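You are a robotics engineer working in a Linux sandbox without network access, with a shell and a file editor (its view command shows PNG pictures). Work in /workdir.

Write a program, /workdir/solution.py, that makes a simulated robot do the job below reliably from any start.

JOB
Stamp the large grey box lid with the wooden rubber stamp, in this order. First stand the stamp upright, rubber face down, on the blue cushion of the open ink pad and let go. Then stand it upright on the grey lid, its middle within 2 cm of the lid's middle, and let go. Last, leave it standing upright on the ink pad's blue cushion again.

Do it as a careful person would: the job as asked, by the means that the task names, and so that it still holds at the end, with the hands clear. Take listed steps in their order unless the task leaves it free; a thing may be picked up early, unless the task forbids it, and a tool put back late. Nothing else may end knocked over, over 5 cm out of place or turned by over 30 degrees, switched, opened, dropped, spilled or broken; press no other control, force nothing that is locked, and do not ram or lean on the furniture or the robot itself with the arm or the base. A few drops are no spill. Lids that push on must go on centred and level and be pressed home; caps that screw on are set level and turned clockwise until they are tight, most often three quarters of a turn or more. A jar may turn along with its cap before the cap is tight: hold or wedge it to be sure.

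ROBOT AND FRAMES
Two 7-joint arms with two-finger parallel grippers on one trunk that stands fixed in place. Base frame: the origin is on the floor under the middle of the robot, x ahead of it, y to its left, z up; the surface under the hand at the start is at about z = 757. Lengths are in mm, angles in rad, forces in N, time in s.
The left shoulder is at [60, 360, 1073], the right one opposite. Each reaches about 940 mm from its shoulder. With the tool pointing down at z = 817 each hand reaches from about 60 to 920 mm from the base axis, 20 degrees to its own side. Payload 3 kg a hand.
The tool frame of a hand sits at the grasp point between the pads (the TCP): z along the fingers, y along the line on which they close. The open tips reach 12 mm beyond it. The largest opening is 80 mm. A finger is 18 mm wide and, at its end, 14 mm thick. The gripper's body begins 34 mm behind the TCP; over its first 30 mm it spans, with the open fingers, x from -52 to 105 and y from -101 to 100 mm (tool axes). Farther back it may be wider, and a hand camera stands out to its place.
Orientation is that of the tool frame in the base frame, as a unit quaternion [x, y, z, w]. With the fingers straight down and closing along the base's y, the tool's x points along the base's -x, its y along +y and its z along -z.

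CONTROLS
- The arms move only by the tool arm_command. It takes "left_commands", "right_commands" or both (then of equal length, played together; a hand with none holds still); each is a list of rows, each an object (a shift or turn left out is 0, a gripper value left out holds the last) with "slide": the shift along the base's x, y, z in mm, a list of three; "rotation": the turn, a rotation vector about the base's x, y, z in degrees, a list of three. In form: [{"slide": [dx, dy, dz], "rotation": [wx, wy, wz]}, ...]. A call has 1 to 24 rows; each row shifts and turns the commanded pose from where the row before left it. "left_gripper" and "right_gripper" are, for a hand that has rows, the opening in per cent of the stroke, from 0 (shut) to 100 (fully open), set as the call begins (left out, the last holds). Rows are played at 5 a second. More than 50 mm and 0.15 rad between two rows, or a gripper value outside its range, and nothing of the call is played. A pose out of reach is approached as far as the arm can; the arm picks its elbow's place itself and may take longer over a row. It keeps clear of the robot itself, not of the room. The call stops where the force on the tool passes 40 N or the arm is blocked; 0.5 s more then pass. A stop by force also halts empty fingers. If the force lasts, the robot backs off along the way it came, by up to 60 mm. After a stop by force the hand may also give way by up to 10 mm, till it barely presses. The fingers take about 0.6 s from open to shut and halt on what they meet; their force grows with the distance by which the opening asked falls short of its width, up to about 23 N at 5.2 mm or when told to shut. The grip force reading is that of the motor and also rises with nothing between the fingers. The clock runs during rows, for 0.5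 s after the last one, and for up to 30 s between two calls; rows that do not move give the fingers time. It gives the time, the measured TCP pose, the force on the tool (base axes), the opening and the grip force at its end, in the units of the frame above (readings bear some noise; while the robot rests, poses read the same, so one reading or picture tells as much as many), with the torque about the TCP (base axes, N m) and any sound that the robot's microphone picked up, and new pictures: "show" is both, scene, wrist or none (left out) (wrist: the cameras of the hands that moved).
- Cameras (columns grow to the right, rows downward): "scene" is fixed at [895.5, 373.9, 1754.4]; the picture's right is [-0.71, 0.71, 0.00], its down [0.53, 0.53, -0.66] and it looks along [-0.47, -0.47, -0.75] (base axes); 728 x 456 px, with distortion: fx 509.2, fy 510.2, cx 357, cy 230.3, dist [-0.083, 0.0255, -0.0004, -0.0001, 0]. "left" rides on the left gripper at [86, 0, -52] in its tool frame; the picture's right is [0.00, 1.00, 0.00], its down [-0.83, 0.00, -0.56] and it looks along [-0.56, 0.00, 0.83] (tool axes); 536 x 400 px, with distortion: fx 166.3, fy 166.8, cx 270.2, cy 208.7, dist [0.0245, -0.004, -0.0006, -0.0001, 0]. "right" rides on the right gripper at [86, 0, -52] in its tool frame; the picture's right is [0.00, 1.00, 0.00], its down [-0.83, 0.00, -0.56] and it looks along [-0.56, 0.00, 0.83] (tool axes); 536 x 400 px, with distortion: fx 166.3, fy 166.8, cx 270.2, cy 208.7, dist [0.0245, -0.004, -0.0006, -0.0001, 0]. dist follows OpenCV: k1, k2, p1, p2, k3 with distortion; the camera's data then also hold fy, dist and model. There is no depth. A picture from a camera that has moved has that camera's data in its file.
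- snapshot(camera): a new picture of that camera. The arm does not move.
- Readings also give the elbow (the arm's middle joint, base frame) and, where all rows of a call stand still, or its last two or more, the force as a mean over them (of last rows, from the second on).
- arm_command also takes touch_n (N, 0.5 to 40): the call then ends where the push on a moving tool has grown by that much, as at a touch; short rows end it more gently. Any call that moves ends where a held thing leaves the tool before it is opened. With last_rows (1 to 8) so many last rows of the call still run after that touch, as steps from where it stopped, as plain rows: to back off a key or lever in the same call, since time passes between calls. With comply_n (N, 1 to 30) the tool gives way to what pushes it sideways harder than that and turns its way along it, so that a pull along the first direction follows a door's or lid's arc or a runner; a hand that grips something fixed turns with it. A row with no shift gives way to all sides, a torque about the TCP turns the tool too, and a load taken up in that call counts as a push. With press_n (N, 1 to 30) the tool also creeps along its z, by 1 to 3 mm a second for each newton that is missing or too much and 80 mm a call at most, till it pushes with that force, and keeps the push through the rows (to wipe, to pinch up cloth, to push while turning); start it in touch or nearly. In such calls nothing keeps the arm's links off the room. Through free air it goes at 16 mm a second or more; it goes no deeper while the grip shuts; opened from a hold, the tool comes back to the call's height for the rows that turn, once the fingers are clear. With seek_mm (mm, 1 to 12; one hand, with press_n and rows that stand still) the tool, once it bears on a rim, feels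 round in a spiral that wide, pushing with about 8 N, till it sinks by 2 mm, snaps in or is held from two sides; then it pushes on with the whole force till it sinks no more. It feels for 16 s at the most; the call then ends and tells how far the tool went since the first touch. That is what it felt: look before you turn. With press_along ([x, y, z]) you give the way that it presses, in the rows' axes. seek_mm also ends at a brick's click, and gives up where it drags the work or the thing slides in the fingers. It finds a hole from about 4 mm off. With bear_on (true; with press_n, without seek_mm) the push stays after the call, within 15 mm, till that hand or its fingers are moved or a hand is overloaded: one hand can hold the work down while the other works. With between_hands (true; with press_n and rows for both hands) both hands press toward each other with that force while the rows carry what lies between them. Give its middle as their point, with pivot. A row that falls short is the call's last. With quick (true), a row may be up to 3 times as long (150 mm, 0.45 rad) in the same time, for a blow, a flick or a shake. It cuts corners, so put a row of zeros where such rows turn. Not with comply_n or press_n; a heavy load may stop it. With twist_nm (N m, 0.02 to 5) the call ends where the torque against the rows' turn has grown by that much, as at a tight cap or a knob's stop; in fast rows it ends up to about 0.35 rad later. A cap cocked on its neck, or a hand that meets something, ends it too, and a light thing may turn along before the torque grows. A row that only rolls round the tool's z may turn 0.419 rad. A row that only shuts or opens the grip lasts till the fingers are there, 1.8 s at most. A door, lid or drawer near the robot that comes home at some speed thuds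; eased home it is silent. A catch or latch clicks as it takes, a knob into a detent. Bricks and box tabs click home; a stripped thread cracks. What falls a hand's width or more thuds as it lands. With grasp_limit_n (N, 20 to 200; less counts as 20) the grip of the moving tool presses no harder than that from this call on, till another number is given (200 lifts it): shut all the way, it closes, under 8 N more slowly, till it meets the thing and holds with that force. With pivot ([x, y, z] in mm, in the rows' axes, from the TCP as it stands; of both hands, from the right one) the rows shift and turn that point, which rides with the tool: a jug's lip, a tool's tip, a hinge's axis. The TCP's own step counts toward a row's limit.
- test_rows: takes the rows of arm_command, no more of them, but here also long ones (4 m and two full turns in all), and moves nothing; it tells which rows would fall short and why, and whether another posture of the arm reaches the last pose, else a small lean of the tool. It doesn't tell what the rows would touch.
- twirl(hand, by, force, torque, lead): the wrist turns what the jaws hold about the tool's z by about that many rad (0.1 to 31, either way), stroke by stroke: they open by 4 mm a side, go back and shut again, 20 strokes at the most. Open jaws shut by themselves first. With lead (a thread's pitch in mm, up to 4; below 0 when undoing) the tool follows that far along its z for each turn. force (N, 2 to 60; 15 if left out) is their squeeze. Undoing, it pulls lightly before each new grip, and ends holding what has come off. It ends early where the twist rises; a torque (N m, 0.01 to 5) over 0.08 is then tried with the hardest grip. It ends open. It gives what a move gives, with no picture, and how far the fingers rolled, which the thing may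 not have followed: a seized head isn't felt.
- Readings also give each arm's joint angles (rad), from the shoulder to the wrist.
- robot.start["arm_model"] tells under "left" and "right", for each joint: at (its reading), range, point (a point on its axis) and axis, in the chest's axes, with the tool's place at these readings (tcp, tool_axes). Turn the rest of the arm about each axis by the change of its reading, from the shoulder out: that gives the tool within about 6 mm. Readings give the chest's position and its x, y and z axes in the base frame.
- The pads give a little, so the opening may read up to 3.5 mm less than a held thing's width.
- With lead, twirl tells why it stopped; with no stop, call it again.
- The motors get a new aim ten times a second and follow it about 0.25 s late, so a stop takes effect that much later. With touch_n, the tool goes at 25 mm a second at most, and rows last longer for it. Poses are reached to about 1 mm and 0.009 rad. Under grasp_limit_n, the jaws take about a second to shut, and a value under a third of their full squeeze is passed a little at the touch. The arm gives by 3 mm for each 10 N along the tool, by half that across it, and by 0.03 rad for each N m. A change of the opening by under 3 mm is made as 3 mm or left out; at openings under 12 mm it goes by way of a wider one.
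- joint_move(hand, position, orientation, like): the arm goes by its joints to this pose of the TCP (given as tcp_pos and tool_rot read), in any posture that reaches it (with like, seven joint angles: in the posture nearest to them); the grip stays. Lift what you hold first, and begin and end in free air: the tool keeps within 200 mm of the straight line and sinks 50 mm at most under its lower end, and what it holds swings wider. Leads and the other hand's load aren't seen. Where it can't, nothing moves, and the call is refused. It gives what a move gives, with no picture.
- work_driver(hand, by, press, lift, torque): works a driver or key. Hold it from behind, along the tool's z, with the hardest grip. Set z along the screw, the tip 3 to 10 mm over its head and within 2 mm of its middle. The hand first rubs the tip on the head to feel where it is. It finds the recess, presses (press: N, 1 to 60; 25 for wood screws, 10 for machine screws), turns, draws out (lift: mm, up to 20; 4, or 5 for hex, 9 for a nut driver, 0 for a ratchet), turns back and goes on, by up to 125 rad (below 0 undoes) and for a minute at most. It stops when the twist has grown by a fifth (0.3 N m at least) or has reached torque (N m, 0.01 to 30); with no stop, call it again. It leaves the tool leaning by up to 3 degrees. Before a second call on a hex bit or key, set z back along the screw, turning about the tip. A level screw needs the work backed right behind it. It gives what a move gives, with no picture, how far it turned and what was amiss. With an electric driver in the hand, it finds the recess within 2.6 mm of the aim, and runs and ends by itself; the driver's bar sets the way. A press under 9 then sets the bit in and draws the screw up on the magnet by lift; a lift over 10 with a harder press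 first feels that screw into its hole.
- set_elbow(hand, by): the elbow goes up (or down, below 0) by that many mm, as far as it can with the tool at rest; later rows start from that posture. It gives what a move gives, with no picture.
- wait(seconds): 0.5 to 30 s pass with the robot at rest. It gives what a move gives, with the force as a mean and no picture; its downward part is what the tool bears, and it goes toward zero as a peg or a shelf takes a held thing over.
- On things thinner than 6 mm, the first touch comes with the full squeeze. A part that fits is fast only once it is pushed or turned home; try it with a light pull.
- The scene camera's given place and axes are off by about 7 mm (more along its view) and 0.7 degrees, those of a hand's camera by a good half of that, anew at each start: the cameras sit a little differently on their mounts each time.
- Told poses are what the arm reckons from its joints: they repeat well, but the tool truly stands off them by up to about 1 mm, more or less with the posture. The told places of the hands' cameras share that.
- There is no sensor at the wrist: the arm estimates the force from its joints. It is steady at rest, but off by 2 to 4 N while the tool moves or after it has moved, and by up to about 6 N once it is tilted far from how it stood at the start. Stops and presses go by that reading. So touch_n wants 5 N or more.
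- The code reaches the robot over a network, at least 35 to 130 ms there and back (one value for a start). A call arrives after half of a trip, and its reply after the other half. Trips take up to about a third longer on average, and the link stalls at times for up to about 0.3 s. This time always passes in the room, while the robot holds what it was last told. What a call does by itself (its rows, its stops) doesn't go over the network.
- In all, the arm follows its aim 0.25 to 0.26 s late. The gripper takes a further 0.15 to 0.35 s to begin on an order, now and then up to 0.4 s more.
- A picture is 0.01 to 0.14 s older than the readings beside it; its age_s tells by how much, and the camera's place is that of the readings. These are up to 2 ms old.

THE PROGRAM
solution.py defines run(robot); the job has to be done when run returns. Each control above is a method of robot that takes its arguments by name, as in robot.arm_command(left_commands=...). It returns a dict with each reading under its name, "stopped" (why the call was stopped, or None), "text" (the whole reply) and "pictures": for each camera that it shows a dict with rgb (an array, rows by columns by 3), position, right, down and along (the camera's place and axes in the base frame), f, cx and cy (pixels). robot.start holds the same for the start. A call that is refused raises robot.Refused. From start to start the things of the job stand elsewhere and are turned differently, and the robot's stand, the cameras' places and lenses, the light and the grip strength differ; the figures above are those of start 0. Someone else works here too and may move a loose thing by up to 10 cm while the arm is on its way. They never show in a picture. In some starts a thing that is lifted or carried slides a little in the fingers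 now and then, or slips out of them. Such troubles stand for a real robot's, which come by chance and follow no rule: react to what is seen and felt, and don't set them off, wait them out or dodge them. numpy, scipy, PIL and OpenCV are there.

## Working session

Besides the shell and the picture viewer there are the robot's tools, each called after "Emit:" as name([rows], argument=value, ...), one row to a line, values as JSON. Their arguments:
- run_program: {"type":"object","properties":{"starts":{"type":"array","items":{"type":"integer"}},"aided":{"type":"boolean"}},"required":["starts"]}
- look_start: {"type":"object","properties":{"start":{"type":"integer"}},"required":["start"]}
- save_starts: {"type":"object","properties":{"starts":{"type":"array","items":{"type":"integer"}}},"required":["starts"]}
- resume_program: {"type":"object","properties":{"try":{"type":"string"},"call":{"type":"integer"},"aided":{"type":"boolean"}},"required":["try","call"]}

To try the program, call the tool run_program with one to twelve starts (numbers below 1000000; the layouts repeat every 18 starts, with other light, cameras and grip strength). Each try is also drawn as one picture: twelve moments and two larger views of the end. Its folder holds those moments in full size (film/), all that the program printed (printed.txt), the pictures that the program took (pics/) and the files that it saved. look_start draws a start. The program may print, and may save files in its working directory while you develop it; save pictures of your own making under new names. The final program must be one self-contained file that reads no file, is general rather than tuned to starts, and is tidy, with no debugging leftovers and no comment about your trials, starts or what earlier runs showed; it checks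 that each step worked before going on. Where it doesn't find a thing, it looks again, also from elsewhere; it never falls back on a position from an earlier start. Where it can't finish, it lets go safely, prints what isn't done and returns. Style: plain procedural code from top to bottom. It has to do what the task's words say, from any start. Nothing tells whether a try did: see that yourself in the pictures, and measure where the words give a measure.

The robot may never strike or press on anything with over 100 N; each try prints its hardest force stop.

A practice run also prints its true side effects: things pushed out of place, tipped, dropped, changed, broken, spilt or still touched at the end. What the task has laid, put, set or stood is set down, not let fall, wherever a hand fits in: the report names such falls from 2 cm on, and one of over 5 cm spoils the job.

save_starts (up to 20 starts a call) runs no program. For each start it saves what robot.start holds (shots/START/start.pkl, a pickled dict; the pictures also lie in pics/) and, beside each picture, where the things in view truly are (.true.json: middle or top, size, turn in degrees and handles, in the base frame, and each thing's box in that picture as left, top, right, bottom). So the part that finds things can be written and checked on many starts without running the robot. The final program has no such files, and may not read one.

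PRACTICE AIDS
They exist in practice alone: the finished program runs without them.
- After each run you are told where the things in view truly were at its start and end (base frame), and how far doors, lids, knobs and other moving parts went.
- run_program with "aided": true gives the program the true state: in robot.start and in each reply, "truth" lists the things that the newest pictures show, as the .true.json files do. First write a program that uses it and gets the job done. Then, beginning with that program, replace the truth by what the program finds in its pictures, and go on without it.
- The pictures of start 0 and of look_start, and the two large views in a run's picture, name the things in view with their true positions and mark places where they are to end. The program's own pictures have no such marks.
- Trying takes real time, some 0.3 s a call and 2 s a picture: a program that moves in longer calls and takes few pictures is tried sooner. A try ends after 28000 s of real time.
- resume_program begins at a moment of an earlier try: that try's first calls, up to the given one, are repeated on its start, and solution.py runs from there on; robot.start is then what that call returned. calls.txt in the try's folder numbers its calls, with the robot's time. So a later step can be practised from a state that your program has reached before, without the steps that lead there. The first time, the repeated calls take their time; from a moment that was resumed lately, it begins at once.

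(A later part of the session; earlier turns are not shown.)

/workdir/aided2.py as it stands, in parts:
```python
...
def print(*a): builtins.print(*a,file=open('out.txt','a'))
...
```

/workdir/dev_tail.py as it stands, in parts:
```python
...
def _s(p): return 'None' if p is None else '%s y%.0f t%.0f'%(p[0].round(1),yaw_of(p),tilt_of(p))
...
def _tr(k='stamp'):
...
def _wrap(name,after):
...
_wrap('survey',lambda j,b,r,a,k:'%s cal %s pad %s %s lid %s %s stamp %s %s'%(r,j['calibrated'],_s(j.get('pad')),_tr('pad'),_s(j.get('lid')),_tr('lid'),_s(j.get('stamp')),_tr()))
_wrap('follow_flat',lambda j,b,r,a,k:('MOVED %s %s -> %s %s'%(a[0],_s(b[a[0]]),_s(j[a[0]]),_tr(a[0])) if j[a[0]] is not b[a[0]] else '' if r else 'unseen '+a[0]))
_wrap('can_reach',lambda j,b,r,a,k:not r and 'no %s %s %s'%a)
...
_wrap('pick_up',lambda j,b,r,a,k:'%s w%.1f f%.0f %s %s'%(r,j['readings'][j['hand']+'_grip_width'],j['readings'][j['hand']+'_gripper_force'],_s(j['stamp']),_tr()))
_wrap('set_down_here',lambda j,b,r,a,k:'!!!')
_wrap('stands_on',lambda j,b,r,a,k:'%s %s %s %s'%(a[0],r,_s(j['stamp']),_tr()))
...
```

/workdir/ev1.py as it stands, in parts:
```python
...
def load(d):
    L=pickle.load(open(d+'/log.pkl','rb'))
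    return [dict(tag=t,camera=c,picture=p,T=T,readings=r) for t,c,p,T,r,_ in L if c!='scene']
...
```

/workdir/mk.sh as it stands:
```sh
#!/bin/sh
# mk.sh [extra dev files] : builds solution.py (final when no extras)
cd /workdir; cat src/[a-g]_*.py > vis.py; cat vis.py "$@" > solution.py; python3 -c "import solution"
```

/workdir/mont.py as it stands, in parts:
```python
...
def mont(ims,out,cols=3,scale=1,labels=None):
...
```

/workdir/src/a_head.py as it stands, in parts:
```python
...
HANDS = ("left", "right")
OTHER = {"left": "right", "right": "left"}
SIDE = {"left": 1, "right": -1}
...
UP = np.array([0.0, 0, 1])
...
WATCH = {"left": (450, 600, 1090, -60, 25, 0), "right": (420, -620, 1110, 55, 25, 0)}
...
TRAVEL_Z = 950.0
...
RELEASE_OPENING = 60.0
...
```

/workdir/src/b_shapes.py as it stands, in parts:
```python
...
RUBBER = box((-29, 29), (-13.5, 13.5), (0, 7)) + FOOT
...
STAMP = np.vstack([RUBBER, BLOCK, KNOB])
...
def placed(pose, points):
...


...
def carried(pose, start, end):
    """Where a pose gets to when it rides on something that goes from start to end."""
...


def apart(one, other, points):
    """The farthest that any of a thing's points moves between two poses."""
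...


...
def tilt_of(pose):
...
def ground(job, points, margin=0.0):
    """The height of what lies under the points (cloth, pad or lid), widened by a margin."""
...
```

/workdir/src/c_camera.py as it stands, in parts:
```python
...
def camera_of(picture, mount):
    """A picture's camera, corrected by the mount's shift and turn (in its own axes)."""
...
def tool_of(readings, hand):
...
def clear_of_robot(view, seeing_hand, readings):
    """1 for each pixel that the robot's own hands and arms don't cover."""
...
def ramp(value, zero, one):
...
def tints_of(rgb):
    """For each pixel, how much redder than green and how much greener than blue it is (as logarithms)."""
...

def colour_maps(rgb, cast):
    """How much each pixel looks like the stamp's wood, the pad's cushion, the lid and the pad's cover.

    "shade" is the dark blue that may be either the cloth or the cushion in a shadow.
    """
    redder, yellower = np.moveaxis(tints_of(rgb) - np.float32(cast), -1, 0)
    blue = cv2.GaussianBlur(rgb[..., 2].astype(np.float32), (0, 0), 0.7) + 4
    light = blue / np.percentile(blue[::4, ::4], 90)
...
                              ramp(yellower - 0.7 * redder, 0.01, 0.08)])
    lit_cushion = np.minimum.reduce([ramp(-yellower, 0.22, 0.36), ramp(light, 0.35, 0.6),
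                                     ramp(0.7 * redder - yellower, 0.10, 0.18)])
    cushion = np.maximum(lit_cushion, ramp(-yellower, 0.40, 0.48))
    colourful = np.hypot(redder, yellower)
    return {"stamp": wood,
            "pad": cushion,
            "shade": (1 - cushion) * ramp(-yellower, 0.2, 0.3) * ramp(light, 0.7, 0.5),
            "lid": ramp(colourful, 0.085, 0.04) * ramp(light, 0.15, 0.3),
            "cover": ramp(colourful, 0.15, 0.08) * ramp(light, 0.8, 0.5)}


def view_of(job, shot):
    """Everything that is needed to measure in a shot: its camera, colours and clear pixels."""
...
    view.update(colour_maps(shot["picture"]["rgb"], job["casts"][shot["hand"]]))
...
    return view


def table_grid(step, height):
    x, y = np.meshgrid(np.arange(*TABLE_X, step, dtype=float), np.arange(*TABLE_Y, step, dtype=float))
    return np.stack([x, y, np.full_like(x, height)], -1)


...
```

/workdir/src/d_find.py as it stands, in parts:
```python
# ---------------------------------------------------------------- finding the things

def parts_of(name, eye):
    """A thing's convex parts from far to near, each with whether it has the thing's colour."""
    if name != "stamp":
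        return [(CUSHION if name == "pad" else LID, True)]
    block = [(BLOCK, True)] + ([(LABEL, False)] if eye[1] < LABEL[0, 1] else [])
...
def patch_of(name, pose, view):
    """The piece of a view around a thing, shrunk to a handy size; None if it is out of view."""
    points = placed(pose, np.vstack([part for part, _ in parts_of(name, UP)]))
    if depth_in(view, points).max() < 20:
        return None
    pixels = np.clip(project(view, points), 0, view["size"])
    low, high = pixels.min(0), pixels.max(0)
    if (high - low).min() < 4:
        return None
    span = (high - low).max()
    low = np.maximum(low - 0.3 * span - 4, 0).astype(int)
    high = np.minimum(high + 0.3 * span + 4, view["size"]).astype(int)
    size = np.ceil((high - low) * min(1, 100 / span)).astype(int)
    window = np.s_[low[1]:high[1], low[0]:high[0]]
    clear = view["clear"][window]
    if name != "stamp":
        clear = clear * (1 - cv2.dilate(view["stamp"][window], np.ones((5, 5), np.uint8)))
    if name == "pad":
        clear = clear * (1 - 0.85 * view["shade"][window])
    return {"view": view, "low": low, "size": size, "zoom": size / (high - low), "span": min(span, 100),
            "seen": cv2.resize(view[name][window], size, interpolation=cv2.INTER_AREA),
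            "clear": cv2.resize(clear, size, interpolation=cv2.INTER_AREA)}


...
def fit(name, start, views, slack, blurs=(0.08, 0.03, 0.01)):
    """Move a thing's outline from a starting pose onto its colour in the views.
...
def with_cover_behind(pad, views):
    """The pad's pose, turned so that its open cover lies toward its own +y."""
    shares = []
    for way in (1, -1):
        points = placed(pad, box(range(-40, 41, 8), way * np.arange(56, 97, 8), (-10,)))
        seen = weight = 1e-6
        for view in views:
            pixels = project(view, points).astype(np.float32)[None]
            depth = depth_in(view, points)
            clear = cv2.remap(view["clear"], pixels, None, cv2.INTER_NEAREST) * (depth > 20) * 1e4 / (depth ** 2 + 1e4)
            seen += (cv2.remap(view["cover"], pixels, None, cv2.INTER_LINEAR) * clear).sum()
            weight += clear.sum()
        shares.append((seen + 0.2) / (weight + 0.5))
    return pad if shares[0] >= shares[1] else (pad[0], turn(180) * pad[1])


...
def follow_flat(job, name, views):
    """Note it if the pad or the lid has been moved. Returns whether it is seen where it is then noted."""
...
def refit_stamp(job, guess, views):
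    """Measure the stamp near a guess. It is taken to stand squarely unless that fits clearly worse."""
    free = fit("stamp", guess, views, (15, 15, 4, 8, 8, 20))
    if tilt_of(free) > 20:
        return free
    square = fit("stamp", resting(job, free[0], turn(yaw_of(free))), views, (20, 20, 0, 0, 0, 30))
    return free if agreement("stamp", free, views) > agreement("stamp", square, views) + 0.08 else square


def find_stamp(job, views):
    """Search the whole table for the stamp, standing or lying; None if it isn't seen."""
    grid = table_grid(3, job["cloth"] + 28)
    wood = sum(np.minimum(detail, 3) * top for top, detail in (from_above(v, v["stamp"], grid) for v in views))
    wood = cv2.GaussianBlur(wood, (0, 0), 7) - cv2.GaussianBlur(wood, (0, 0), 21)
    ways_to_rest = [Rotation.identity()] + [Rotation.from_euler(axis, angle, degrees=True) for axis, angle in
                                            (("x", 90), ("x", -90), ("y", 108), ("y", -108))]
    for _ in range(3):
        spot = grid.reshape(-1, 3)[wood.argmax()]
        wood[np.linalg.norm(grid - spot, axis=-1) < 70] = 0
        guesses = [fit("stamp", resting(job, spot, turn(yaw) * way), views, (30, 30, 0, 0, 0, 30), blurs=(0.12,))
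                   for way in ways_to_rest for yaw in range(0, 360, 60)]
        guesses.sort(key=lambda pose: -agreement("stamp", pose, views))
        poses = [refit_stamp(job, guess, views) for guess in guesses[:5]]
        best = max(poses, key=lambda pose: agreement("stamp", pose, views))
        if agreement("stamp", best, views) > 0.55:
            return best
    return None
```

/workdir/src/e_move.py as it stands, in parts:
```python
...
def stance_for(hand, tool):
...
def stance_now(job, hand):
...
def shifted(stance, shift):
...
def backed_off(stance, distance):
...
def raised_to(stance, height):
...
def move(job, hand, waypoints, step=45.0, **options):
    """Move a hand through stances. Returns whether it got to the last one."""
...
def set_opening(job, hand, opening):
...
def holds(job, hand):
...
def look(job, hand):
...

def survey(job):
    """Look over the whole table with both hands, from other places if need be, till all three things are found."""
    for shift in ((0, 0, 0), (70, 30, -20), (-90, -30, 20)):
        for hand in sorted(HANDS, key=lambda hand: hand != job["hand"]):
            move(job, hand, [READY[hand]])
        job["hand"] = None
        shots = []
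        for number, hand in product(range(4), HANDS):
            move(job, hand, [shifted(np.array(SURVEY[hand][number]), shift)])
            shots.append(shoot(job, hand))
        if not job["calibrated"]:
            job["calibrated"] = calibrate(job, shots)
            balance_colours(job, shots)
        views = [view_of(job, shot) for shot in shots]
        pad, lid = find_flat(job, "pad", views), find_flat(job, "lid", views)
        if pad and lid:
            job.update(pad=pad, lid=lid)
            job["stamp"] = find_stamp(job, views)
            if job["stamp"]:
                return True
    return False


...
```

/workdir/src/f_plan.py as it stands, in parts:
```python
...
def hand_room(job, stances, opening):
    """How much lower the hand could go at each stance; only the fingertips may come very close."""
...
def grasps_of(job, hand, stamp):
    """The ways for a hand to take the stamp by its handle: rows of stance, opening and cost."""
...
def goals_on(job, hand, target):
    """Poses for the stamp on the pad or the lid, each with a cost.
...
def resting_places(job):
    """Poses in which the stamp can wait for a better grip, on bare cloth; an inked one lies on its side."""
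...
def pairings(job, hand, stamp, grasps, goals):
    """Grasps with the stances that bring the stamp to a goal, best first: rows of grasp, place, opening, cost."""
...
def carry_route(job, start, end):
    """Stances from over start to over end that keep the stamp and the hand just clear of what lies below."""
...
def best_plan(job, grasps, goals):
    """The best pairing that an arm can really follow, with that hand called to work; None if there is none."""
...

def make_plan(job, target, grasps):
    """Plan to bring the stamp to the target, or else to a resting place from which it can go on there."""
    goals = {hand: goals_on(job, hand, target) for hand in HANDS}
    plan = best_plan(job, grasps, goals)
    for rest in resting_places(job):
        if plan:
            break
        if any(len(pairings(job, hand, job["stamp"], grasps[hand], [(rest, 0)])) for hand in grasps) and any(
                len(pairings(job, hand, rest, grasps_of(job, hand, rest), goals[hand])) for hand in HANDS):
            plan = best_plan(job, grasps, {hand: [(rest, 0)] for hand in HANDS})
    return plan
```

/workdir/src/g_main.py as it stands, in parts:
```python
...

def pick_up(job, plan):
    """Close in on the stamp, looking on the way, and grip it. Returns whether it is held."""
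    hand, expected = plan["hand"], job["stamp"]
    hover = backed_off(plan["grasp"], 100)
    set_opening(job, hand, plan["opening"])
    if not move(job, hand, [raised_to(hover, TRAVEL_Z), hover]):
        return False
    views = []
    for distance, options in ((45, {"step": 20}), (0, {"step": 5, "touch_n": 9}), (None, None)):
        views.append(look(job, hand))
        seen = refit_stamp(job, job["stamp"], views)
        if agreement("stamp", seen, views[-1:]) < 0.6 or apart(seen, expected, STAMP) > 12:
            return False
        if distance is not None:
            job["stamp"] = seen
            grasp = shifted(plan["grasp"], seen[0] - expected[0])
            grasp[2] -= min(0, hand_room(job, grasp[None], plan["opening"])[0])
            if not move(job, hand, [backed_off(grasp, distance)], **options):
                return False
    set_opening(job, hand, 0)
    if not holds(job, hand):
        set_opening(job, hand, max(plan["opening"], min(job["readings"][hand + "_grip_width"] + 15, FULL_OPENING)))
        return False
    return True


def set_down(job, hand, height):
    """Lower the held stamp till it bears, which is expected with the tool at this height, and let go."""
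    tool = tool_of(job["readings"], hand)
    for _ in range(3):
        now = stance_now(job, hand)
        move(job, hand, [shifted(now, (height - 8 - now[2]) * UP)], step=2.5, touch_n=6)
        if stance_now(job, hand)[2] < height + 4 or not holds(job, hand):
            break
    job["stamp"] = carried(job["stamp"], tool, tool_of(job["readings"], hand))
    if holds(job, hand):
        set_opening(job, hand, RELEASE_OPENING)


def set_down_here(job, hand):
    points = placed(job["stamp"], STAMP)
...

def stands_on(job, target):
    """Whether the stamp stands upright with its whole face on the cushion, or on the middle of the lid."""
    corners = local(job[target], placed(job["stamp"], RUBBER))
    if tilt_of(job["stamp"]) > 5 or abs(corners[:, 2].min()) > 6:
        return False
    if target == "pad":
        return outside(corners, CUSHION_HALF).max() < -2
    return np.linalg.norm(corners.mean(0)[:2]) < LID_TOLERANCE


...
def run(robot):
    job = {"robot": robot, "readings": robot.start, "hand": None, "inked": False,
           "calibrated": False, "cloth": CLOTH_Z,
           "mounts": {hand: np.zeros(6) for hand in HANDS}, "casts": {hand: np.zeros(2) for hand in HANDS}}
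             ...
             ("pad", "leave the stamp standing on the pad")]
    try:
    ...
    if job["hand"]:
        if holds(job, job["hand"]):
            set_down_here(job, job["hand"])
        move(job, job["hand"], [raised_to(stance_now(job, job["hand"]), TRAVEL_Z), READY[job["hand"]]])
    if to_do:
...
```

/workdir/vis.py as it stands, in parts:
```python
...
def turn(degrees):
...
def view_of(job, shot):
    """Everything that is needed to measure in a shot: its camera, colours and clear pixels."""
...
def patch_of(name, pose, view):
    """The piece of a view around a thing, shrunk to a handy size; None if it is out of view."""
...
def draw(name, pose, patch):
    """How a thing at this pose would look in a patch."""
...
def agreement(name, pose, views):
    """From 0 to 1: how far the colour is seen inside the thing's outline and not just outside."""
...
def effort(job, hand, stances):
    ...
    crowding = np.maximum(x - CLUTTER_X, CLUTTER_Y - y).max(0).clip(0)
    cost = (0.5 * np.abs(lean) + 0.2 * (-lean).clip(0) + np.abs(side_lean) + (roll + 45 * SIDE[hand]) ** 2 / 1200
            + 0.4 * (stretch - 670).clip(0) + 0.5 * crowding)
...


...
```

```bash
cd /workdir && for d in runs/008_*; do echo == $d; cut -c1-260 $d/out.txt; done
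```

```text
== runs/008_start0
  23.3 survey True cal True pad [ 535.6 -340.6  774.3] y174 t0 TRUE [535.0, -340.0, 774.0] y174 tNone lid [559.8 115.8 779.3] y143 t0 TRUE [559.0, 117.0, 772.0] y-37 t0 stamp [ 675.9 -395.6  821.3] y-90 t0 TRUE [676.0, -395.0, 821.0] y-90 t0 (5.6s)
  38.0 make_plan pad right [ 675.9 -395.6  808.3   45.    -0.     0. ] -> [ 535.6 -340.6  822.3  129.3   -0.     0. ] o60 from [ 675.9 -395.6  821.3] y-90 t0 TRUE [676.0, -395.0, 821.0] y-90 t0 (1.8s)
  47.2 pick_up True w27.6 f23 [ 675.5 -396.7  821.3] y-91 t0 TRUE [676.0, -395.0, 821.0] y-90 t0 (0.3s)
  54.5 move right at [ 536.7 -341.2  822.2  129.3    0.2    0.2] wanted [ 535.8 -340.4  814.3  129.6    0.1    0.4] F[-0.3, 0.0, 1.7]  the force on the tool changed b (0.0s)
  58.0 stands_on pad True [ 535.7 -339.9  835.3] y-7 t0 TRUE [535.0, -339.0, 835.0] y-6 t0 (0.0s)
  58.0 make_plan lid right [ 535.7 -339.9  822.3  112.7   -0.     0. ] -> [559.8 115.8 827.3 112.8  -0.    0. ] o60 from [ 535.7 -339.9  835.3] y-7 t0 TRUE [535.0, -339.0, 835.0] y-6 t0 (2.3s)
  69.1 pick_up True w27.0 f23 [ 535.7 -340.5  835.3] y-8 t0 TRUE [535.0, -339.0, 835.0] y-6 t0 (0.6s)
  74.2 follow_flat unseen pad (0.4s)
  76.7 follow_flat unseen pad (0.4s)
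  78.8 follow_flat unseen pad (0.4s)
  81.4 move right at [560.2 116.7 826.6 112.6  -0.1   0.1] wanted [560.3 116.1 819.3 112.6  -0.1   0.1] F[-0.3, -0.1, -0.3]  the force on the tool changed b (0.0s)
  85.0 follow_flat unseen pad (0.3s)
  85.0 stands_on lid True [561.1 116.  840.3] y-7 t0 TRUE [560.0, 117.0, 840.0] y-5 t0 (0.0s)
  85.0 make_plan pad right [561.1 116.  827.3 113.2  -0.    0. ] -> [ 535.6 -340.6  822.3  114.3   -0.     0. ] o60 from [561.1 116.  840.3] y-7 t0 TRUE [560.0, 117.0, 840.0] y-5 t0 (3.2s)
  96.7 pick_up True w27.9 f23 [560.8 116.2 840.3] y-6 t0 TRUE [560.0, 117.0, 840.0] y-5 t0 (0.4s)
  97.6 follow_flat unseen pad (0.3s)
 100.1 follow_flat unseen pad (0.3s)
 102.5 follow_flat unseen pad (0.3s)
 109.3 move right at [ 536.1 -341.1  822.7  114.2    0.2   -0.1] wanted [ 535.4 -340.1  814.3  114.3    0.4   -0. ] F[-0.7, -0.3, -0.2]  the force on the tool changed b (0.0s)
 113.2 stands_on pad True [ 536.5 -341.2  835.3] y-6 t0 TRUE [536.0, -341.0, 835.0] y-4 t0 (0.0s)
== runs/008_start1
  20.8 survey True cal True pad [ 478.6 -185.9  774. ] y164 t0 TRUE [479.0, -187.0, 774.0] y165 tNone lid [575.3  60.5 779. ] y169 t0 TRUE [574.0, 63.0, 772.0] y169 t0 stamp [865.  -78.8 821. ] y-90 t0 TRUE [866.0, -79.0, 821.0] y-90 t0 (7.3s)
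  36.1 make_plan pad right [865.  -78.8 808.   15.5  28.    0. ] -> [ 478.6 -185.9  822.    89.4   28.     0. ] o60 from [865.  -78.8 821. ] y-90 t0 TRUE [866.0, -79.0, 821.0] y-90 t0 (0.5s)
  46.4 pick_up True w27.9 f33 [866.1 -77.7 821. ] y-92 t0 TRUE [866.0, -79.0, 821.0] y-90 t0 (0.4s)
  47.5 follow_flat unseen pad (0.4s)
  50.1 follow_flat unseen pad (0.3s)
  55.2 follow_flat unseen pad (0.4s)
  57.1 follow_flat unseen pad (0.4s)
  60.1 move right at [ 479.5 -186.2  822.    89.4   28.1   -0.1] wanted [ 478.9 -185.5  814.    89.5   28.1   -0.1] F[0.0, 1.0, 0.1]  the force on the tool changed b (0.0s)
  63.8 stands_on pad True [ 477.9 -186.8  835. ] y-17 t0 TRUE [479.0, -187.0, 835.0] y-17 t0 (0.0s)
  63.8 make_plan lid right [ 477.9 -186.8  822.   117.8   -0.     0. ] -> [575.3  60.5 827.  124.4  -0.    0. ] o60 from [ 477.9 -186.8  835. ] y-17 t0 TRUE [479.0, -187.0, 835.0] y-17 t0 (3.3s)
  77.0 pick_up True w26.7 f33 [ 478.2 -187.7  835. ] y-18 t0 TRUE [479.0, -187.0, 835.0] y-17 t0 (0.4s)
  82.4 follow_flat unseen pad (0.3s)
  84.2 follow_flat unseen pad (0.3s)
  86.9 move right at [575.7  61.  827.1 124.6  -0.2   0. ] wanted [575.4  60.  819.  124.5  -0.3   0.1] F[-0.6, 0.4, -1.3]  the force on the tool changed b (0.0s)
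  90.8 stands_on lid True [574.3  60.9 840. ] y-11 t0 TRUE [575.0, 61.0, 840.0] y-10 t0 (0.0s)
  90.8 make_plan pad right [574.3  60.9 827.  124.1  -0.    0. ] -> [ 478.6 -185.9  822.   119.4   -0.     0. ] o60 from [574.3  60.9 840. ] y-11 t0 TRUE [575.0, 61.0, 840.0] y-10 t0 (3.5s)
 103.0 pick_up True w26.1 f33 [574.2  60.8 840. ] y-10 t0 TRUE [575.0, 61.0, 840.0] y-10 t0 (0.3s)
 103.8 follow_flat unseen pad (0.3s)
 112.7 move right at [ 478.2 -186.5  820.4  119.4    0.1   -0.1] wanted [ 478.9 -186.1  814.   119.4    0.1   -0.1] F[-0.7, 0.5, -0.2]  the force on the tool changed b (0.0s)
 116.5 stands_on pad True [ 477.3 -186.9  835. ] y-16 t0 TRUE [478.0, -187.0, 835.0] y-15 t0 (0.0s)
== runs/008_start17
  21.1 survey True cal True pad [ 796.3 -272.6  774. ] y-50 t0 TRUE [797.0, -274.0, 774.0] y-50 tNone lid [766.9 225.1 779. ] y106 t0 TRUE [765.0, 224.0, 772.0] y-73 t0 stamp [833.3 -90.9 821. ] y-88 t0 TRUE [834.0, -92.0, 821.0] y-90 t0 (7.4s)
  37.0 make_plan pad right [833.3 -90.9 808.   32.2  20.    0. ] -> [ 796.3 -272.6  822.    70.5   20.     0. ] o60 from [833.3 -90.9 821. ] y-88 t0 TRUE [834.0, -92.0, 821.0] y-90 t0 (1.0s)
  46.8 pick_up True w26.8 f40 [834.2 -89.  821. ] y-90 t0 TRUE [834.0, -92.0, 821.0] y-90 t0 (0.3s)
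  47.5 follow_flat unseen pad (0.3s)
  54.7 move right at [ 797.4 -272.8  822.1   70.7   19.8    0.1] wanted [ 796.1 -272.8  814.    70.7   19.8    0.1] F[-0.6, -0.7, 1.3]  the force on the tool changed b (0.0s)
  58.4 stands_on pad True [ 794.5 -272.2  835. ] y-53 t0 TRUE [796.0, -274.0, 835.0] y-51 t0 (0.0s)
  58.4 make_plan lid right [ 794.5 -272.2  822.    67.4   46.     0. ] -> [760.  219.3 827.   46.3  46.    0. ] o60 from [ 794.5 -272.2  835. ] y-53 t0 TRUE [796.0, -274.0, 835.0] y-51 t0 (1.4s)
  68.6 pick_up True w26.3 f40 [ 795.5 -269.2  835. ] y-51 t0 TRUE [796.0, -274.0, 835.0] y-51 t0 (0.5s)
  69.4 follow_flat unseen pad (0.3s)
  72.0 follow_flat unseen pad (0.4s)
  72.0 make_plan lid right [ 786.1 -141.7  826.7   61.5   46.2    0.4] -> [762.2 216.5 827.6  49.   48.1  -2.1] o0 from [ 786.1 -136.1  839. ] y-49 t2 TRUE [783.0, -147.0, 839.0] y-55 t1 (0.1s)
  74.8 follow_flat unseen pad (0.3s)
  77.4 follow_flat unseen pad (0.3s)
  77.4 follow_flat unseen lid (0.1s)
  79.9 follow_flat unseen pad (0.4s)
  79.9 follow_flat unseen lid (0.1s)
  82.8 move right at [761.4 217.2 827.9  49.   48.2  -2.2] wanted [761.7 217.  819.6  48.9  47.9  -2.2] F[-0.5, -1.8, 1.2]  the force on the tool changed b (0.0s)
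  86.6 follow_flat unseen pad (0.3s)
  86.6 stands_on lid True [757.7 216.8 840. ] y-69 t0 TRUE [757.0, 212.0, 840.0] y-69 t0 (0.0s)
  86.6 make_plan pad right [757.7 216.8 827.   36.5  42.   -0. ] -> [ 796.3 -272.6  822.    55.5   42.     0. ] o60 from [757.7 216.8 840. ] y-69 t0 TRUE [757.0, 212.0, 840.0] y-69 t0 (1.6s)
  98.0 pick_up True w26.5 f40 [759.  215.8 840. ] y-69 t0 TRUE [757.0, 212.0, 840.0] y-69 t0 (0.4s)
  99.0 follow_flat unseen pad (0.3s)
  99.0 follow_flat unseen lid (0.1s)
  99.0 make_plan pad right [759.  216.5 838.5  36.6  41.9  -0. ] -> [ 797.6 -274.8  820.6   52.4   44.3   -1.5] o0 from [758.9 219.1 852.8] y-64 t3 TRUE [756.0, 214.0, 852.0] y-67 t0 (0.1s)
 102.0 follow_flat unseen pad (0.3s)
 104.9 follow_flat unseen pad (0.4s)
 107.8 follow_flat unseen pad (0.4s)
 110.2 follow_flat unseen pad (0.3s)
 113.1 move right at [ 798.3 -274.5  820.7   52.5   44.3   -1.6] wanted [ 798.3 -274.7  812.6   52.7   44.4   -1.6] F[-1.5, -0.7, 1.5]  the force on the tool changed b (0.0s)
 116.8 stands_on pad True [ 797.3 -273.5  835. ] y-48 t0 TRUE [796.0, -277.0, 835.0] y-48 t0 (0.0s)
```

```bash
cd /workdir && sed -i 's/(roll + 45 \* SIDE\[hand\]) \*\* 2/(roll - 45 * SIDE[hand]) ** 2/' src/f_plan.py && ./mk.sh dev_tail.py && cat > dv.py <<'E'
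import os;os.environ['OMP_NUM_THREADS']='1'
from vis import *
import vis,pickle,glob,time,sys
from multiprocessing import Pool
from mont import mont
cv2.setNumThreads(1);np.set_printoptions(suppress=True,precision=2,linewidth=170)
def load(d): return pickle.load(open(d+'/log.pkl','rb'))
def tpose(T,name='stamp'):
    t=T[name]
    return (np.array(t['handles'][0]) if name=='stamp' else np.array(t['top']) if name=='pad' else np.r_[t['centre'][:2],779]),turn(t['yaw'])
def overlay(name,pose,s,v,size=260):
    p=patch_of(name,pose,v)
    if p is None: return [np.zeros((size,size,3),np.uint8)]*2
    lo=p['low'];hi=np.round(lo+p['size']/p['zoom']).astype(int)
    rgb=s['picture']['rgb'][lo[1]:hi[1],lo[0]:hi[0],::-1]
    m=(np.dstack([p['clear']*.4,p['seen'],draw(name,pose,p)])*255).astype(np.uint8)
    return [cv2.resize(x,(size,size),interpolation=cv2.INTER_CUBIC) for x in(rgb,m)]
E
cat > d1.py <<'E'
from dv import *
ims=[]
for s in load('runs/008_start1'):
    if s['tag']=='carry' and 52<s['readings']['clock']<58:
        v=view_of(s['job'],s);ims+=overlay('pad',s['job']['pad'],s,v);print(s['hand'],s['readings']['clock'],agreement('pad',s['job']['pad'],[v]))
for s in load('runs/008_start17'):
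    if s['hand']=='right' and 56<s['readings']['clock']<87:
        v=view_of(s['job'],s);ims+=overlay('stamp',tpose(s['T']),s,v)
print(s['job']['mounts'])
mont(ims,'pics/d1.png',6,.9)
E
python3 d1.py
```

```text
right 52.9 0.9521871783974136
left 52.9 0.02566492874848038
right 55.2 0.5593947707776705
left 55.2 0.008484127223605501
right 57.1 0.44432727920737836
left 57.1 0.005741881885629904
{'left': array([ 2.76,  0.97,  1.17,  0.28, -0.12,  0.34]), 'right': array([-2.05,  3.  , -4.43,  0.41,  0.05,  0.01])}
```

View /workdir/pics/d1.png

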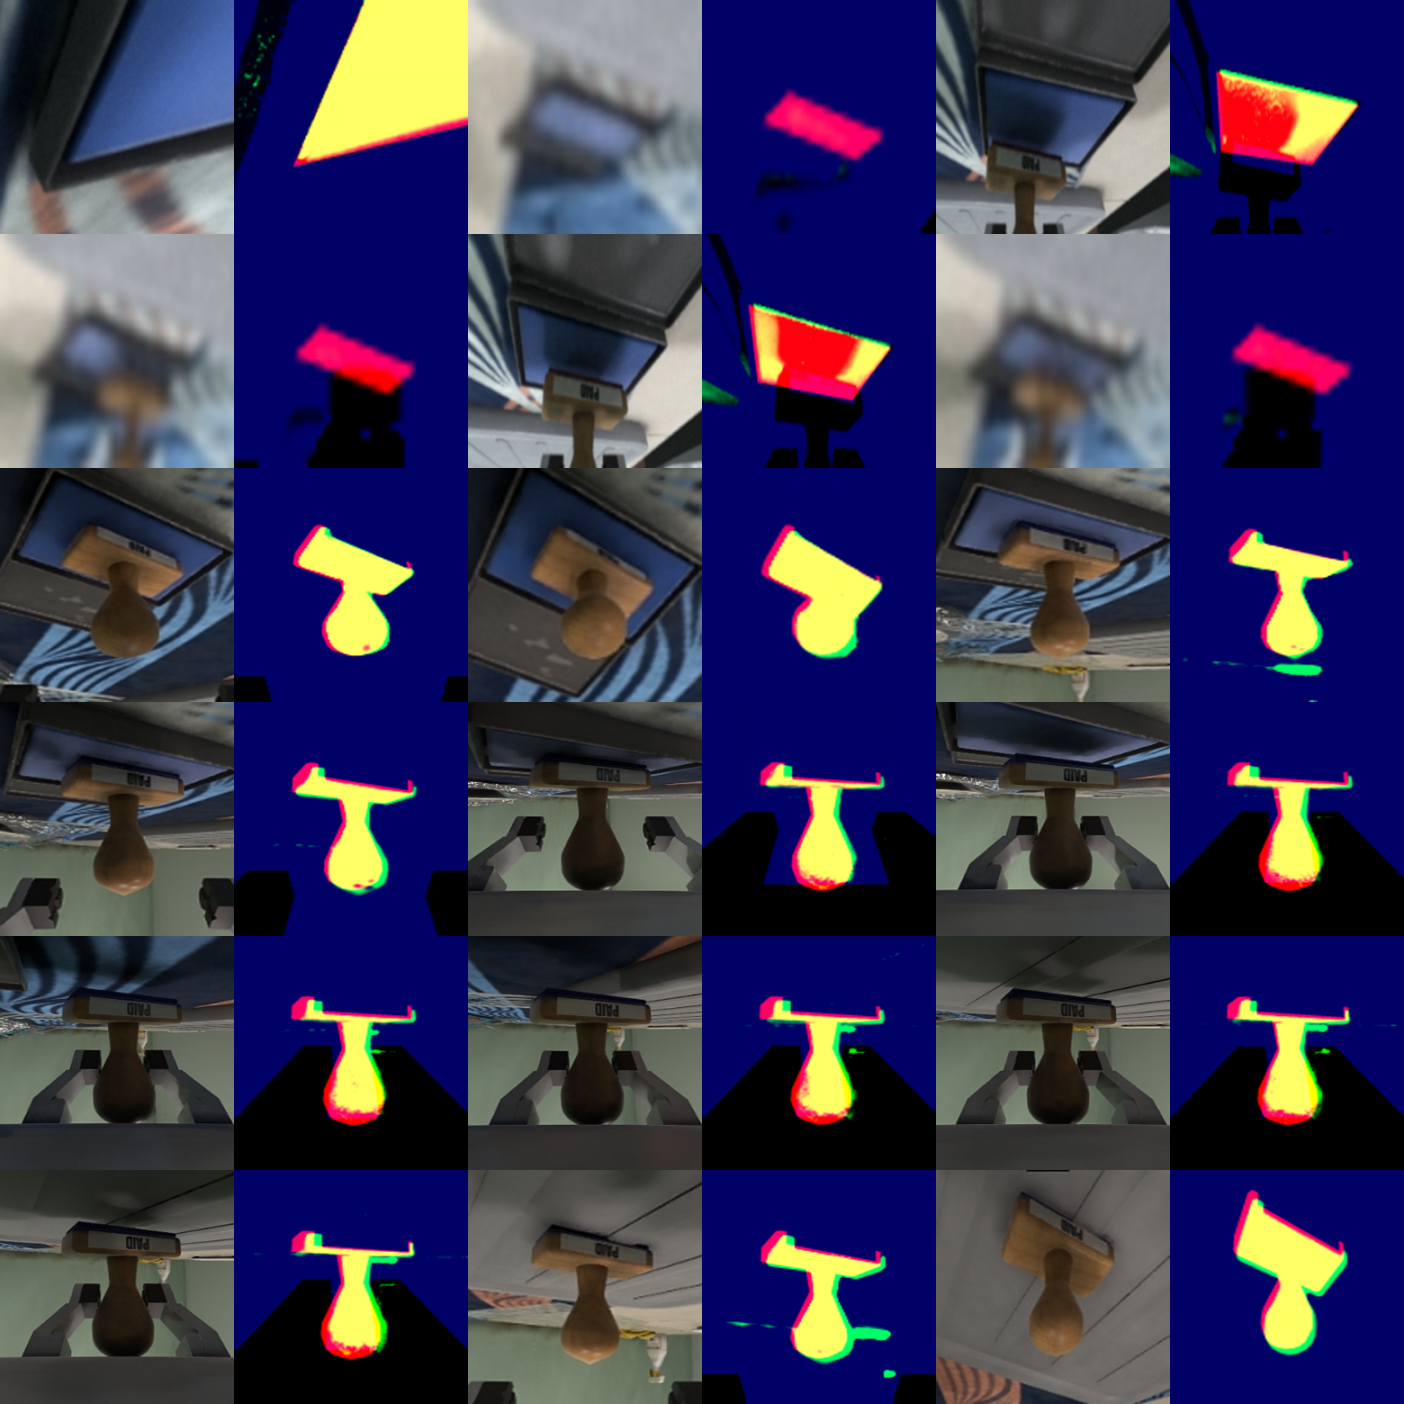

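```bash
cd /workdir && python3 - <<'E'
s=open('src/c_camera.py').read()
a=s.index('def colour_maps');b=s.index('def table_grid')
s=s[:a]+'''def colour_maps(rgb, cast):
    """For each thing, how much each pixel has its colour, and how far that pixel can be trusted.

    In a deep shadow the wood loses its colour, and the cushion is as dark a blue as the cloth.
    """
    redder, yellower = np.moveaxis(tints_of(rgb) - np.float32(cast), -1, 0)
    blue = cv2.GaussianBlur(rgb[..., 2].astype(np.float32), (0, 0), 0.7) + 4
    light = blue / np.percentile(blue[::4, ::4], 90)
    colourful = np.hypot(redder, yellower)
    wood = np.minimum.reduce([ramp(yellower, 0.16, 0.26), ramp(redder, -0.03, 0.03),
                              ramp(yellower - 0.7 * redder, 0.01, 0.08), ramp(yellower - 1.8 * redder, 0.37, 0.27)])
    lit_cushion = np.minimum.reduce([ramp(-yellower, 0.22, 0.36), ramp(light, 0.35, 0.6),
                                     ramp(0.7 * redder - yellower, 0.10, 0.18)])
    cushion = np.maximum(lit_cushion, ramp(-yellower, 0.40, 0.48))
    colours = {"stamp": wood, "pad": cushion,
               "lid": ramp(colourful, 0.085, 0.04) * ramp(light, 0.15, 0.3),
               "cover": ramp(colourful, 0.15, 0.08) * ramp(light, 0.8, 0.5)}
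    dark_brown = (1 - wood) * ramp(yellower + redder, -0.05, 0.05) * ramp(light, 0.3, 0.2)
    dark_blue = (1 - cushion) * ramp(-yellower, 0.15, 0.25) * ramp(light, 0.7, 0.5)
    beside_stamp = 1 - cv2.dilate(wood, np.ones((5, 5), np.uint8))
    trust = {"stamp": 1 - 0.9 * dark_brown, "pad": (1 - 0.93 * dark_blue) * beside_stamp, "lid": beside_stamp}
    return colours, trust


def view_of(job, shot):
    """Everything that is needed to measure in a shot: its camera, colours and clear pixels."""
    view = camera_of(shot["picture"], job["mounts"][shot["hand"]])
    view["colours"], view["trust"] = colour_maps(shot["picture"]["rgb"], job["casts"][shot["hand"]])
    view["clear"] = clear_of_robot(view, shot["hand"], shot["readings"])
    return view


'''+s[b:]
open('src/c_camera.py','w').write(s)

s=open('src/d_find.py').read()
a=s.index('    clear = view["clear"][window]');b=s.index('    return {"view": view, "low"')
s=s[:a]+'    clear = view["clear"][window] * view["trust"][name][window]\n'+s[b:]
s=s.replace('view[name]','view["colours"][name]').replace('view["cover"]','view["colours"]["cover"]').replace('v["stamp"]','v["colours"]["stamp"]')
open('src/d_find.py','w').write(s)

s=open('src/e_move.py').read()
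s=s.replace('''def survey(job):''','''def look_closer(job, hand, spot):
    """Bring the watching hand nearer to a spot for one look."""
    x, y = np.clip(spot[:2] + [0, 380 * SIDE[hand]], (450, -560), (700, 560))
    move(job, hand, [(x, y, WATCH[hand][2], -75 * SIDE[hand], 10, 0)])
    view = look(job, hand)
    move(job, hand, [WATCH[hand]])
    return view


def survey(job):''')
open('src/e_move.py','w').write(s)

s=open('src/f_plan.py').read()
a=s.index('def make_plan')
s=s[:a]+'''def plan_to_rest(job, target, grasps):
    """Plan to bring the stamp to a resting place from which a hand can take it on to the target."""
    for rest in resting_places(job):
        goals = {hand: [(rest, 0)] for hand in HANDS}
        if not any(len(pairings(job, hand, job["stamp"], grasps[hand], goals[hand])) for hand in grasps):
            continue
        if any(len(pairings(job, hand, rest, grasps_of(job, hand, rest), goals_on(job, hand, target))) for hand in HANDS):
            plan = best_plan(job, grasps, goals)
            if plan:
                return plan
    return None


def make_plan(job, target, grasps):
    goals = {hand: goals_on(job, hand, target) for hand in HANDS}
    return best_plan(job, grasps, goals) or plan_to_rest(job, target, grasps)


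'''
open('src/f_plan.py','w').write(s)

s=open('src/g_main.py').read()
a=s.index('def pick_up');b=s.index('def stands_on')
s=s[:a]+'''def pick_up(job, plan):
    """Close in on the stamp, checking on the way that it stays put, and grip it. Returns whether it is held."""
    hand, expected = plan["hand"], job["stamp"]
    set_opening(job, hand, plan["opening"])
    hover = backed_off(plan["grasp"], 90)
    views = []
    for stance in (raised_to(hover, TRAVEL_Z), hover):
        if not move(job, hand, [stance]):
            return False
        views.append(look(job, hand))
    job["stamp"] = refit_stamp(job, expected, views)
    if agreement("stamp", job["stamp"], views[1:]) < 0.6 or apart(job["stamp"], expected, STAMP) > 12:
        return False
    grasp = shifted(plan["grasp"], job["stamp"][0] - expected[0])
    grasp[2] -= min(0, hand_room(job, grasp[None], plan["opening"])[0])
    for distance, options in ((45, {"step": 20}), (0, {"step": 5, "touch_n": 9})):
        if not move(job, hand, [backed_off(grasp, distance)], **options):
            return False
        views = [look(job, hand)]
        seen = fit("stamp", job["stamp"], views, (10, 10, 0, 0, 0, 20))
        if agreement("stamp", seen, views) < 0.55 or apart(seen, job["stamp"], STAMP) > 12:
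            return False
    set_opening(job, hand, 0)
    if not holds(job, hand):
        set_opening(job, hand, plan["opening"])
    return holds(job, hand)


def move_loaded(job, hand, waypoints, **options):
    """Move the hand that holds the stamp, keeping count of where the stamp gets to."""
    tool = tool_of(job["readings"], hand)
    arrived = move(job, hand, waypoints, **options)
    job["stamp"] = carried(job["stamp"], tool, tool_of(job["readings"], hand))
    return arrived


def set_down(job, hand):
    """Lower the held stamp and let go once it is felt to bear. Returns whether the hand is then empty."""
    points = placed(job["stamp"], STAMP)
    height = stance_now(job, hand)[2] - (points[:, 2] - ground(job, points)).min()
    for _ in range(3):
        now = stance_now(job, hand)
        move_loaded(job, hand, [shifted(now, (height - 11 - now[2]) * UP)], step=2.5, touch_n=6)
        if stance_now(job, hand)[2] < height + 4 or not holds(job, hand):
            break
    if holds(job, hand) and job["readings"]["stopped"]:
        set_opening(job, hand, RELEASE_OPENING)
    return not holds(job, hand)


def has_slid(job, view):
    """Check the held stamp in the hand's own picture, and note its new pose if it has slid."""
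    seen = fit("stamp", job["stamp"], [view], (6, 6, 10, 8, 8, 15))
    slid = apart(seen, job["stamp"], RUBBER) > 6 and agreement("stamp", seen, [view]) > 0.75
    if slid:
        job["stamp"] = seen
    return slid


def carry(job, plan, target):
    """Carry the stamp low and in stages, checking the grip and the target after each, and set it down."""
    hand = plan["hand"]
    for stage in range(16):
        route = carry_route(job, stance_now(job, hand), plan["place"])
        leg = route[:7] if stage else route[:1]
        on_course, last_leg = move_loaded(job, hand, leg), len(leg) == len(route)
        if not holds(job, hand):
            return
        aimed_at = job[target]
        views = [look(job, hand), look(job, OTHER[hand])]
        in_sight = {name: follow_flat(job, name, views) for name in ("pad", "lid")}
        if last_leg and not in_sight[target]:
            follow_flat(job, target, [views[0], look_closer(job, OTHER[hand], job["stamp"][0])])
        present_grasp = {hand: np.r_[stance_now(job, hand), 0, 0][None]}
        if has_slid(job, views[0]) or job[target] is not aimed_at or not on_course:
            plan = make_plan(job, target, present_grasp)
        elif last_leg:
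            if set_down(job, hand):
                return
            plan = plan_to_rest(job, target, present_grasp)
        if plan is None:
            break
    let_go(job, hand)


def let_go(job, hand):
    """Put the stamp down right where it is, on whatever it meets."""
    for _ in range(3):
        if not holds(job, hand) or set_down(job, hand):
            return
    set_opening(job, hand, RELEASE_OPENING)


'''+s[b:]
s=s.replace('''        if holds(job, job["hand"]):
            set_down_here(job, job["hand"])
''','''        let_go(job, job["hand"])
''')
open('src/g_main.py','w').write(s)
s=open('dev_tail.py').read()
s=s.replace("_wrap('set_down_here',lambda j,b,r,a,k:'!!!')","_wrap('let_go',lambda j,b,r,a,k:holds(b,a[0]) and '!!!')\n_wrap('look_closer',lambda j,b,r,a,k:'!!')\n_wrap('plan_to_rest',lambda j,b,r,a,k:'!! %s'%(r is not None))\n_wrap('has_slid',lambda j,b,r,a,k:r and 'SLID %s -> %s %s w%.1f'%(_s(b['stamp']),_s(j['stamp']),_tr(),j['readings'][j['hand']+'_grip_width']))").replace("else '' if r else 'unseen '+a[0]","else ''")
open('dev_tail.py','w').write(s)
E
./mk.sh; cat > d2.py <<'E'
from dv import *
for d in ('runs/008_start17','runs/008_start1'):
  for s in load(d):
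    if s['hand']=='right' and s['tag']=='carry':
        v=view_of(s['job'],s);t=tpose(s['T']);p=fit('stamp',t,[v],(6,6,10,8,8,15))
        print(round(stance_for('right',tool_of(s['readings'],'right'))[4]),p[0]-t[0],'%.1f tilt %.1f agr %.2f pad %.2f'%(apart(p,t,RUBBER),tilt_of(p),agreement('stamp',p,[v]),agreement('pad',s['job']['pad'],[v])))
E
python3 d2.py
```

```text
20 [ 1.26  3.8  -0.73] 5.0 tilt 0.8 agr 0.94 pad 0.00
20 [ 0.02  3.02 -0.06] 5.1 tilt 1.2 agr 0.93 pad 0.91
20 [-0.64  3.1  -0.54] 4.6 tilt 0.9 agr 0.93 pad 0.74
46 [-0.2   5.55  0.67] 4.6 tilt 2.5 agr 0.89 pad 0.26
46 [2.23 8.41 0.4 ] 10.3 tilt 2.4 agr 0.87 pad 0.37
47 [1.41 6.22 1.24] 10.2 tilt 1.7 agr 0.86 pad 0.00
47 [2.86 6.05 1.  ] 9.7 tilt 1.5 agr 0.88 pad 0.00
48 [2.8  6.64 0.31] 10.3 tilt 1.3 agr 0.88 pad 0.00
42 [1.42 3.77 1.22] 3.9 tilt 2.3 agr 0.88 pad 0.00
43 [0.73 3.68 1.2 ] 4.2 tilt 2.6 agr 0.89 pad 0.00
43 [1.62 5.05 1.01] 4.5 tilt 2.9 agr 0.88 pad 0.00
44 [0.86 4.94 0.37] 3.7 tilt 3.2 agr 0.87 pad 0.43
44 [1.15 4.53 0.8 ] 4.5 tilt 1.9 agr 0.88 pad 0.23
28 [ 2.57  2.5  -0.92] 2.7 tilt 1.8 agr 0.92 pad 0.00
28 [ 1.67  3.26 -0.42] 2.7 tilt 3.1 agr 0.90 pad 0.00
28 [ 0.33  3.59 -0.69] 2.3 tilt 2.4 agr 0.92 pad 0.96
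28 [-1.31  1.72 -0.31] 2.3 tilt 1.2 agr 0.92 pad 0.61
28 [-1.41  1.84 -0.39] 3.0 tilt 0.7 agr 0.93 pad 0.49
0 [-1.19  0.02 -1.42] 2.7 tilt 0.9 agr 0.94 pad 0.83
0 [-1.29 -0.16 -0.98] 1.9 tilt 0.3 agr 0.95 pad 0.98
0 [-0.7  -0.26 -0.53] 2.0 tilt 1.3 agr 0.95 pad 0.00
0 [-0.54 -0.57 -0.48] 1.6 tilt 0.9 agr 0.95 pad 0.00
0 [-0.75 -1.22 -0.26] 1.6 tilt 0.9 agr 0.95 pad 0.00
0 [-0.84 -0.05 -0.75] 1.6 tilt 0.4 agr 0.95 pad 0.97
0 [-1.04  0.47 -1.47] 2.2 tilt 0.4 agr 0.95 pad 0.90
0 [-1.44 -0.32 -1.15] 2.5 tilt 0.6 agr 0.95 pad 0.85
```

```bash
cd /workdir && python3 - <<'E'
s=open('src/g_main.py').read()
s=s.replace('''        seen = fit("stamp", job["stamp"], views, (10, 10, 0, 0, 0, 20))
        if agreement("stamp", seen, views) < 0.55 or apart(seen, job["stamp"], STAMP) > 12:
''','''        job["close_up"] = fit("stamp", job["stamp"], views, LOOSELY)
        if agreement("stamp", job["close_up"], views) < 0.6 or apart(job["close_up"], job["stamp"], STAMP) > 15:
''')
s=s.replace('''    job["stamp"] = carried(job["stamp"], tool, tool_of(job["readings"], hand))
    return arrived''','''    for name in ("stamp", "close_up"):
        job[name] = carried(job[name], tool, tool_of(job["readings"], hand))
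    return arrived''')
a=s.index('def has_slid');b=s.index('def carry(')
s=s[:a]+'''def has_slid(job, view):
    """Compare the held stamp with how it looked when it was gripped, and note its new pose if it has slid."""
    before = job["close_up"]
    now = fit("stamp", before, [view], LOOSELY)
    fits_better = agreement("stamp", now, [view]) > max(0.7, agreement("stamp", before, [view]) + 0.1)
    if fits_better and apart(now, before, RUBBER) > 4:
        job.update(stamp=carried(job["stamp"], before, now), close_up=now)
    return job["close_up"] is not before


'''+s[b:]
open('src/g_main.py','w').write(s)
s=open('src/d_find.py').read()
s=s.replace('free = fit("stamp", guess, views, (15, 15, 4, 8, 8, 20))','free = fit("stamp", guess, views, LOOSELY)')
s=s.replace('''finding the things

''','''finding the things

LOOSELY = (10, 10, 10, 8, 8, 15)


''',1)
open('src/d_find.py','w').write(s)
E
./mk.sh
```

```text
(no output)
```

Emit:
run_program(starts=[100,101])

```text
start 100: the program ran to its end; ended at 122 s after 112 calls; force stops 0; side effects: none; picture: runs/009_start100/film.png
truly, at the start (base frame, mm): rubber stamp middle [601.0, -262.0, 799.0], turned -90.0 degrees; ink pad top [513.0, -76.0, 774.0], turned -35.0 degrees; box lid middle [560.0, 241.0, 772.0], turned 177.0 degrees; ink pad middle [534.0, -46.0, 768.0], turned -35.0 degrees; lollipop middle [963.0, -186.0, 776.0], turned 97.0 degrees
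truly, at the end (base frame, mm): rubber stamp middle [513.0, -73.0, 813.0], turned -34.0 degrees; ink pad top [513.0, -76.0, 774.0], turned -35.0 degrees; box lid middle [560.0, 241.0, 772.0], turned 177.0 degrees; lollipop gift pack middle [422.0, -808.0, 900.0], turned -5.0 degrees; lollipop gift pack middle [422.0, -805.0, 860.0], turned -180.0 degrees; lollipop gift pack middle [692.0, -760.0, 980.0], turned 10.0 degrees; lollipop gift pack middle [422.0, -801.0, 820.0], turned -10.0 degrees; lollipop gift pack middle [692.0, -765.0, 940.0], turned 178.0 degrees; lollipop gift pack middle [692.0, -774.0, 900.0], turned 5.0 degrees; lollipop gift pack middle [422.0, -800.0, 780.0], turned 180.0 degrees; lollipop gift pack middle [692.0, -777.0, 860.0], turned -170.0 degrees; ink pad middle [534.0, -46.0, 768.0], turned -35.0 degrees; lollipop gift pack middle [684.0, -778.0, 820.0], turned 170.0 degrees

start 101: the program ran to its end; ended at 122 s after 125 calls; force stops 0; side effects: none; picture: runs/009_start101/film.png
truly, at the start (base frame, mm): rubber stamp middle [826.0, -205.0, 799.0], turned -90.0 degrees; ink pad top [543.0, -373.0, 774.0], turned -116.0 degrees; box lid middle [514.0, 247.0, 772.0], turned 101.0 degrees; ink pad middle [576.0, -389.0, 768.0], turned -116.0 degrees
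truly, at the end (base frame, mm): rubber stamp middle [543.0, -371.0, 813.0], turned -115.0 degrees; ink pad top [543.0, -373.0, 774.0], turned -116.0 degrees; box lid middle [514.0, 247.0, 772.0], turned 101.0 degrees; ink pad middle [576.0, -389.0, 768.0], turned -116.0 degrees
```

```bash
cd /workdir && cp solution.py v1_final.py; cat runs/009_start10*/printed.txt; head -5 runs/009_start101/calls.txt; grep -n "touch" runs/009_start101/calls.txt | cut -c1-250
```

```text
1 1.0 s arm_command
2 1.7 s arm_command
3 2.7 s arm_command
4 3.8 s arm_command
5 4.6 s arm_command
```

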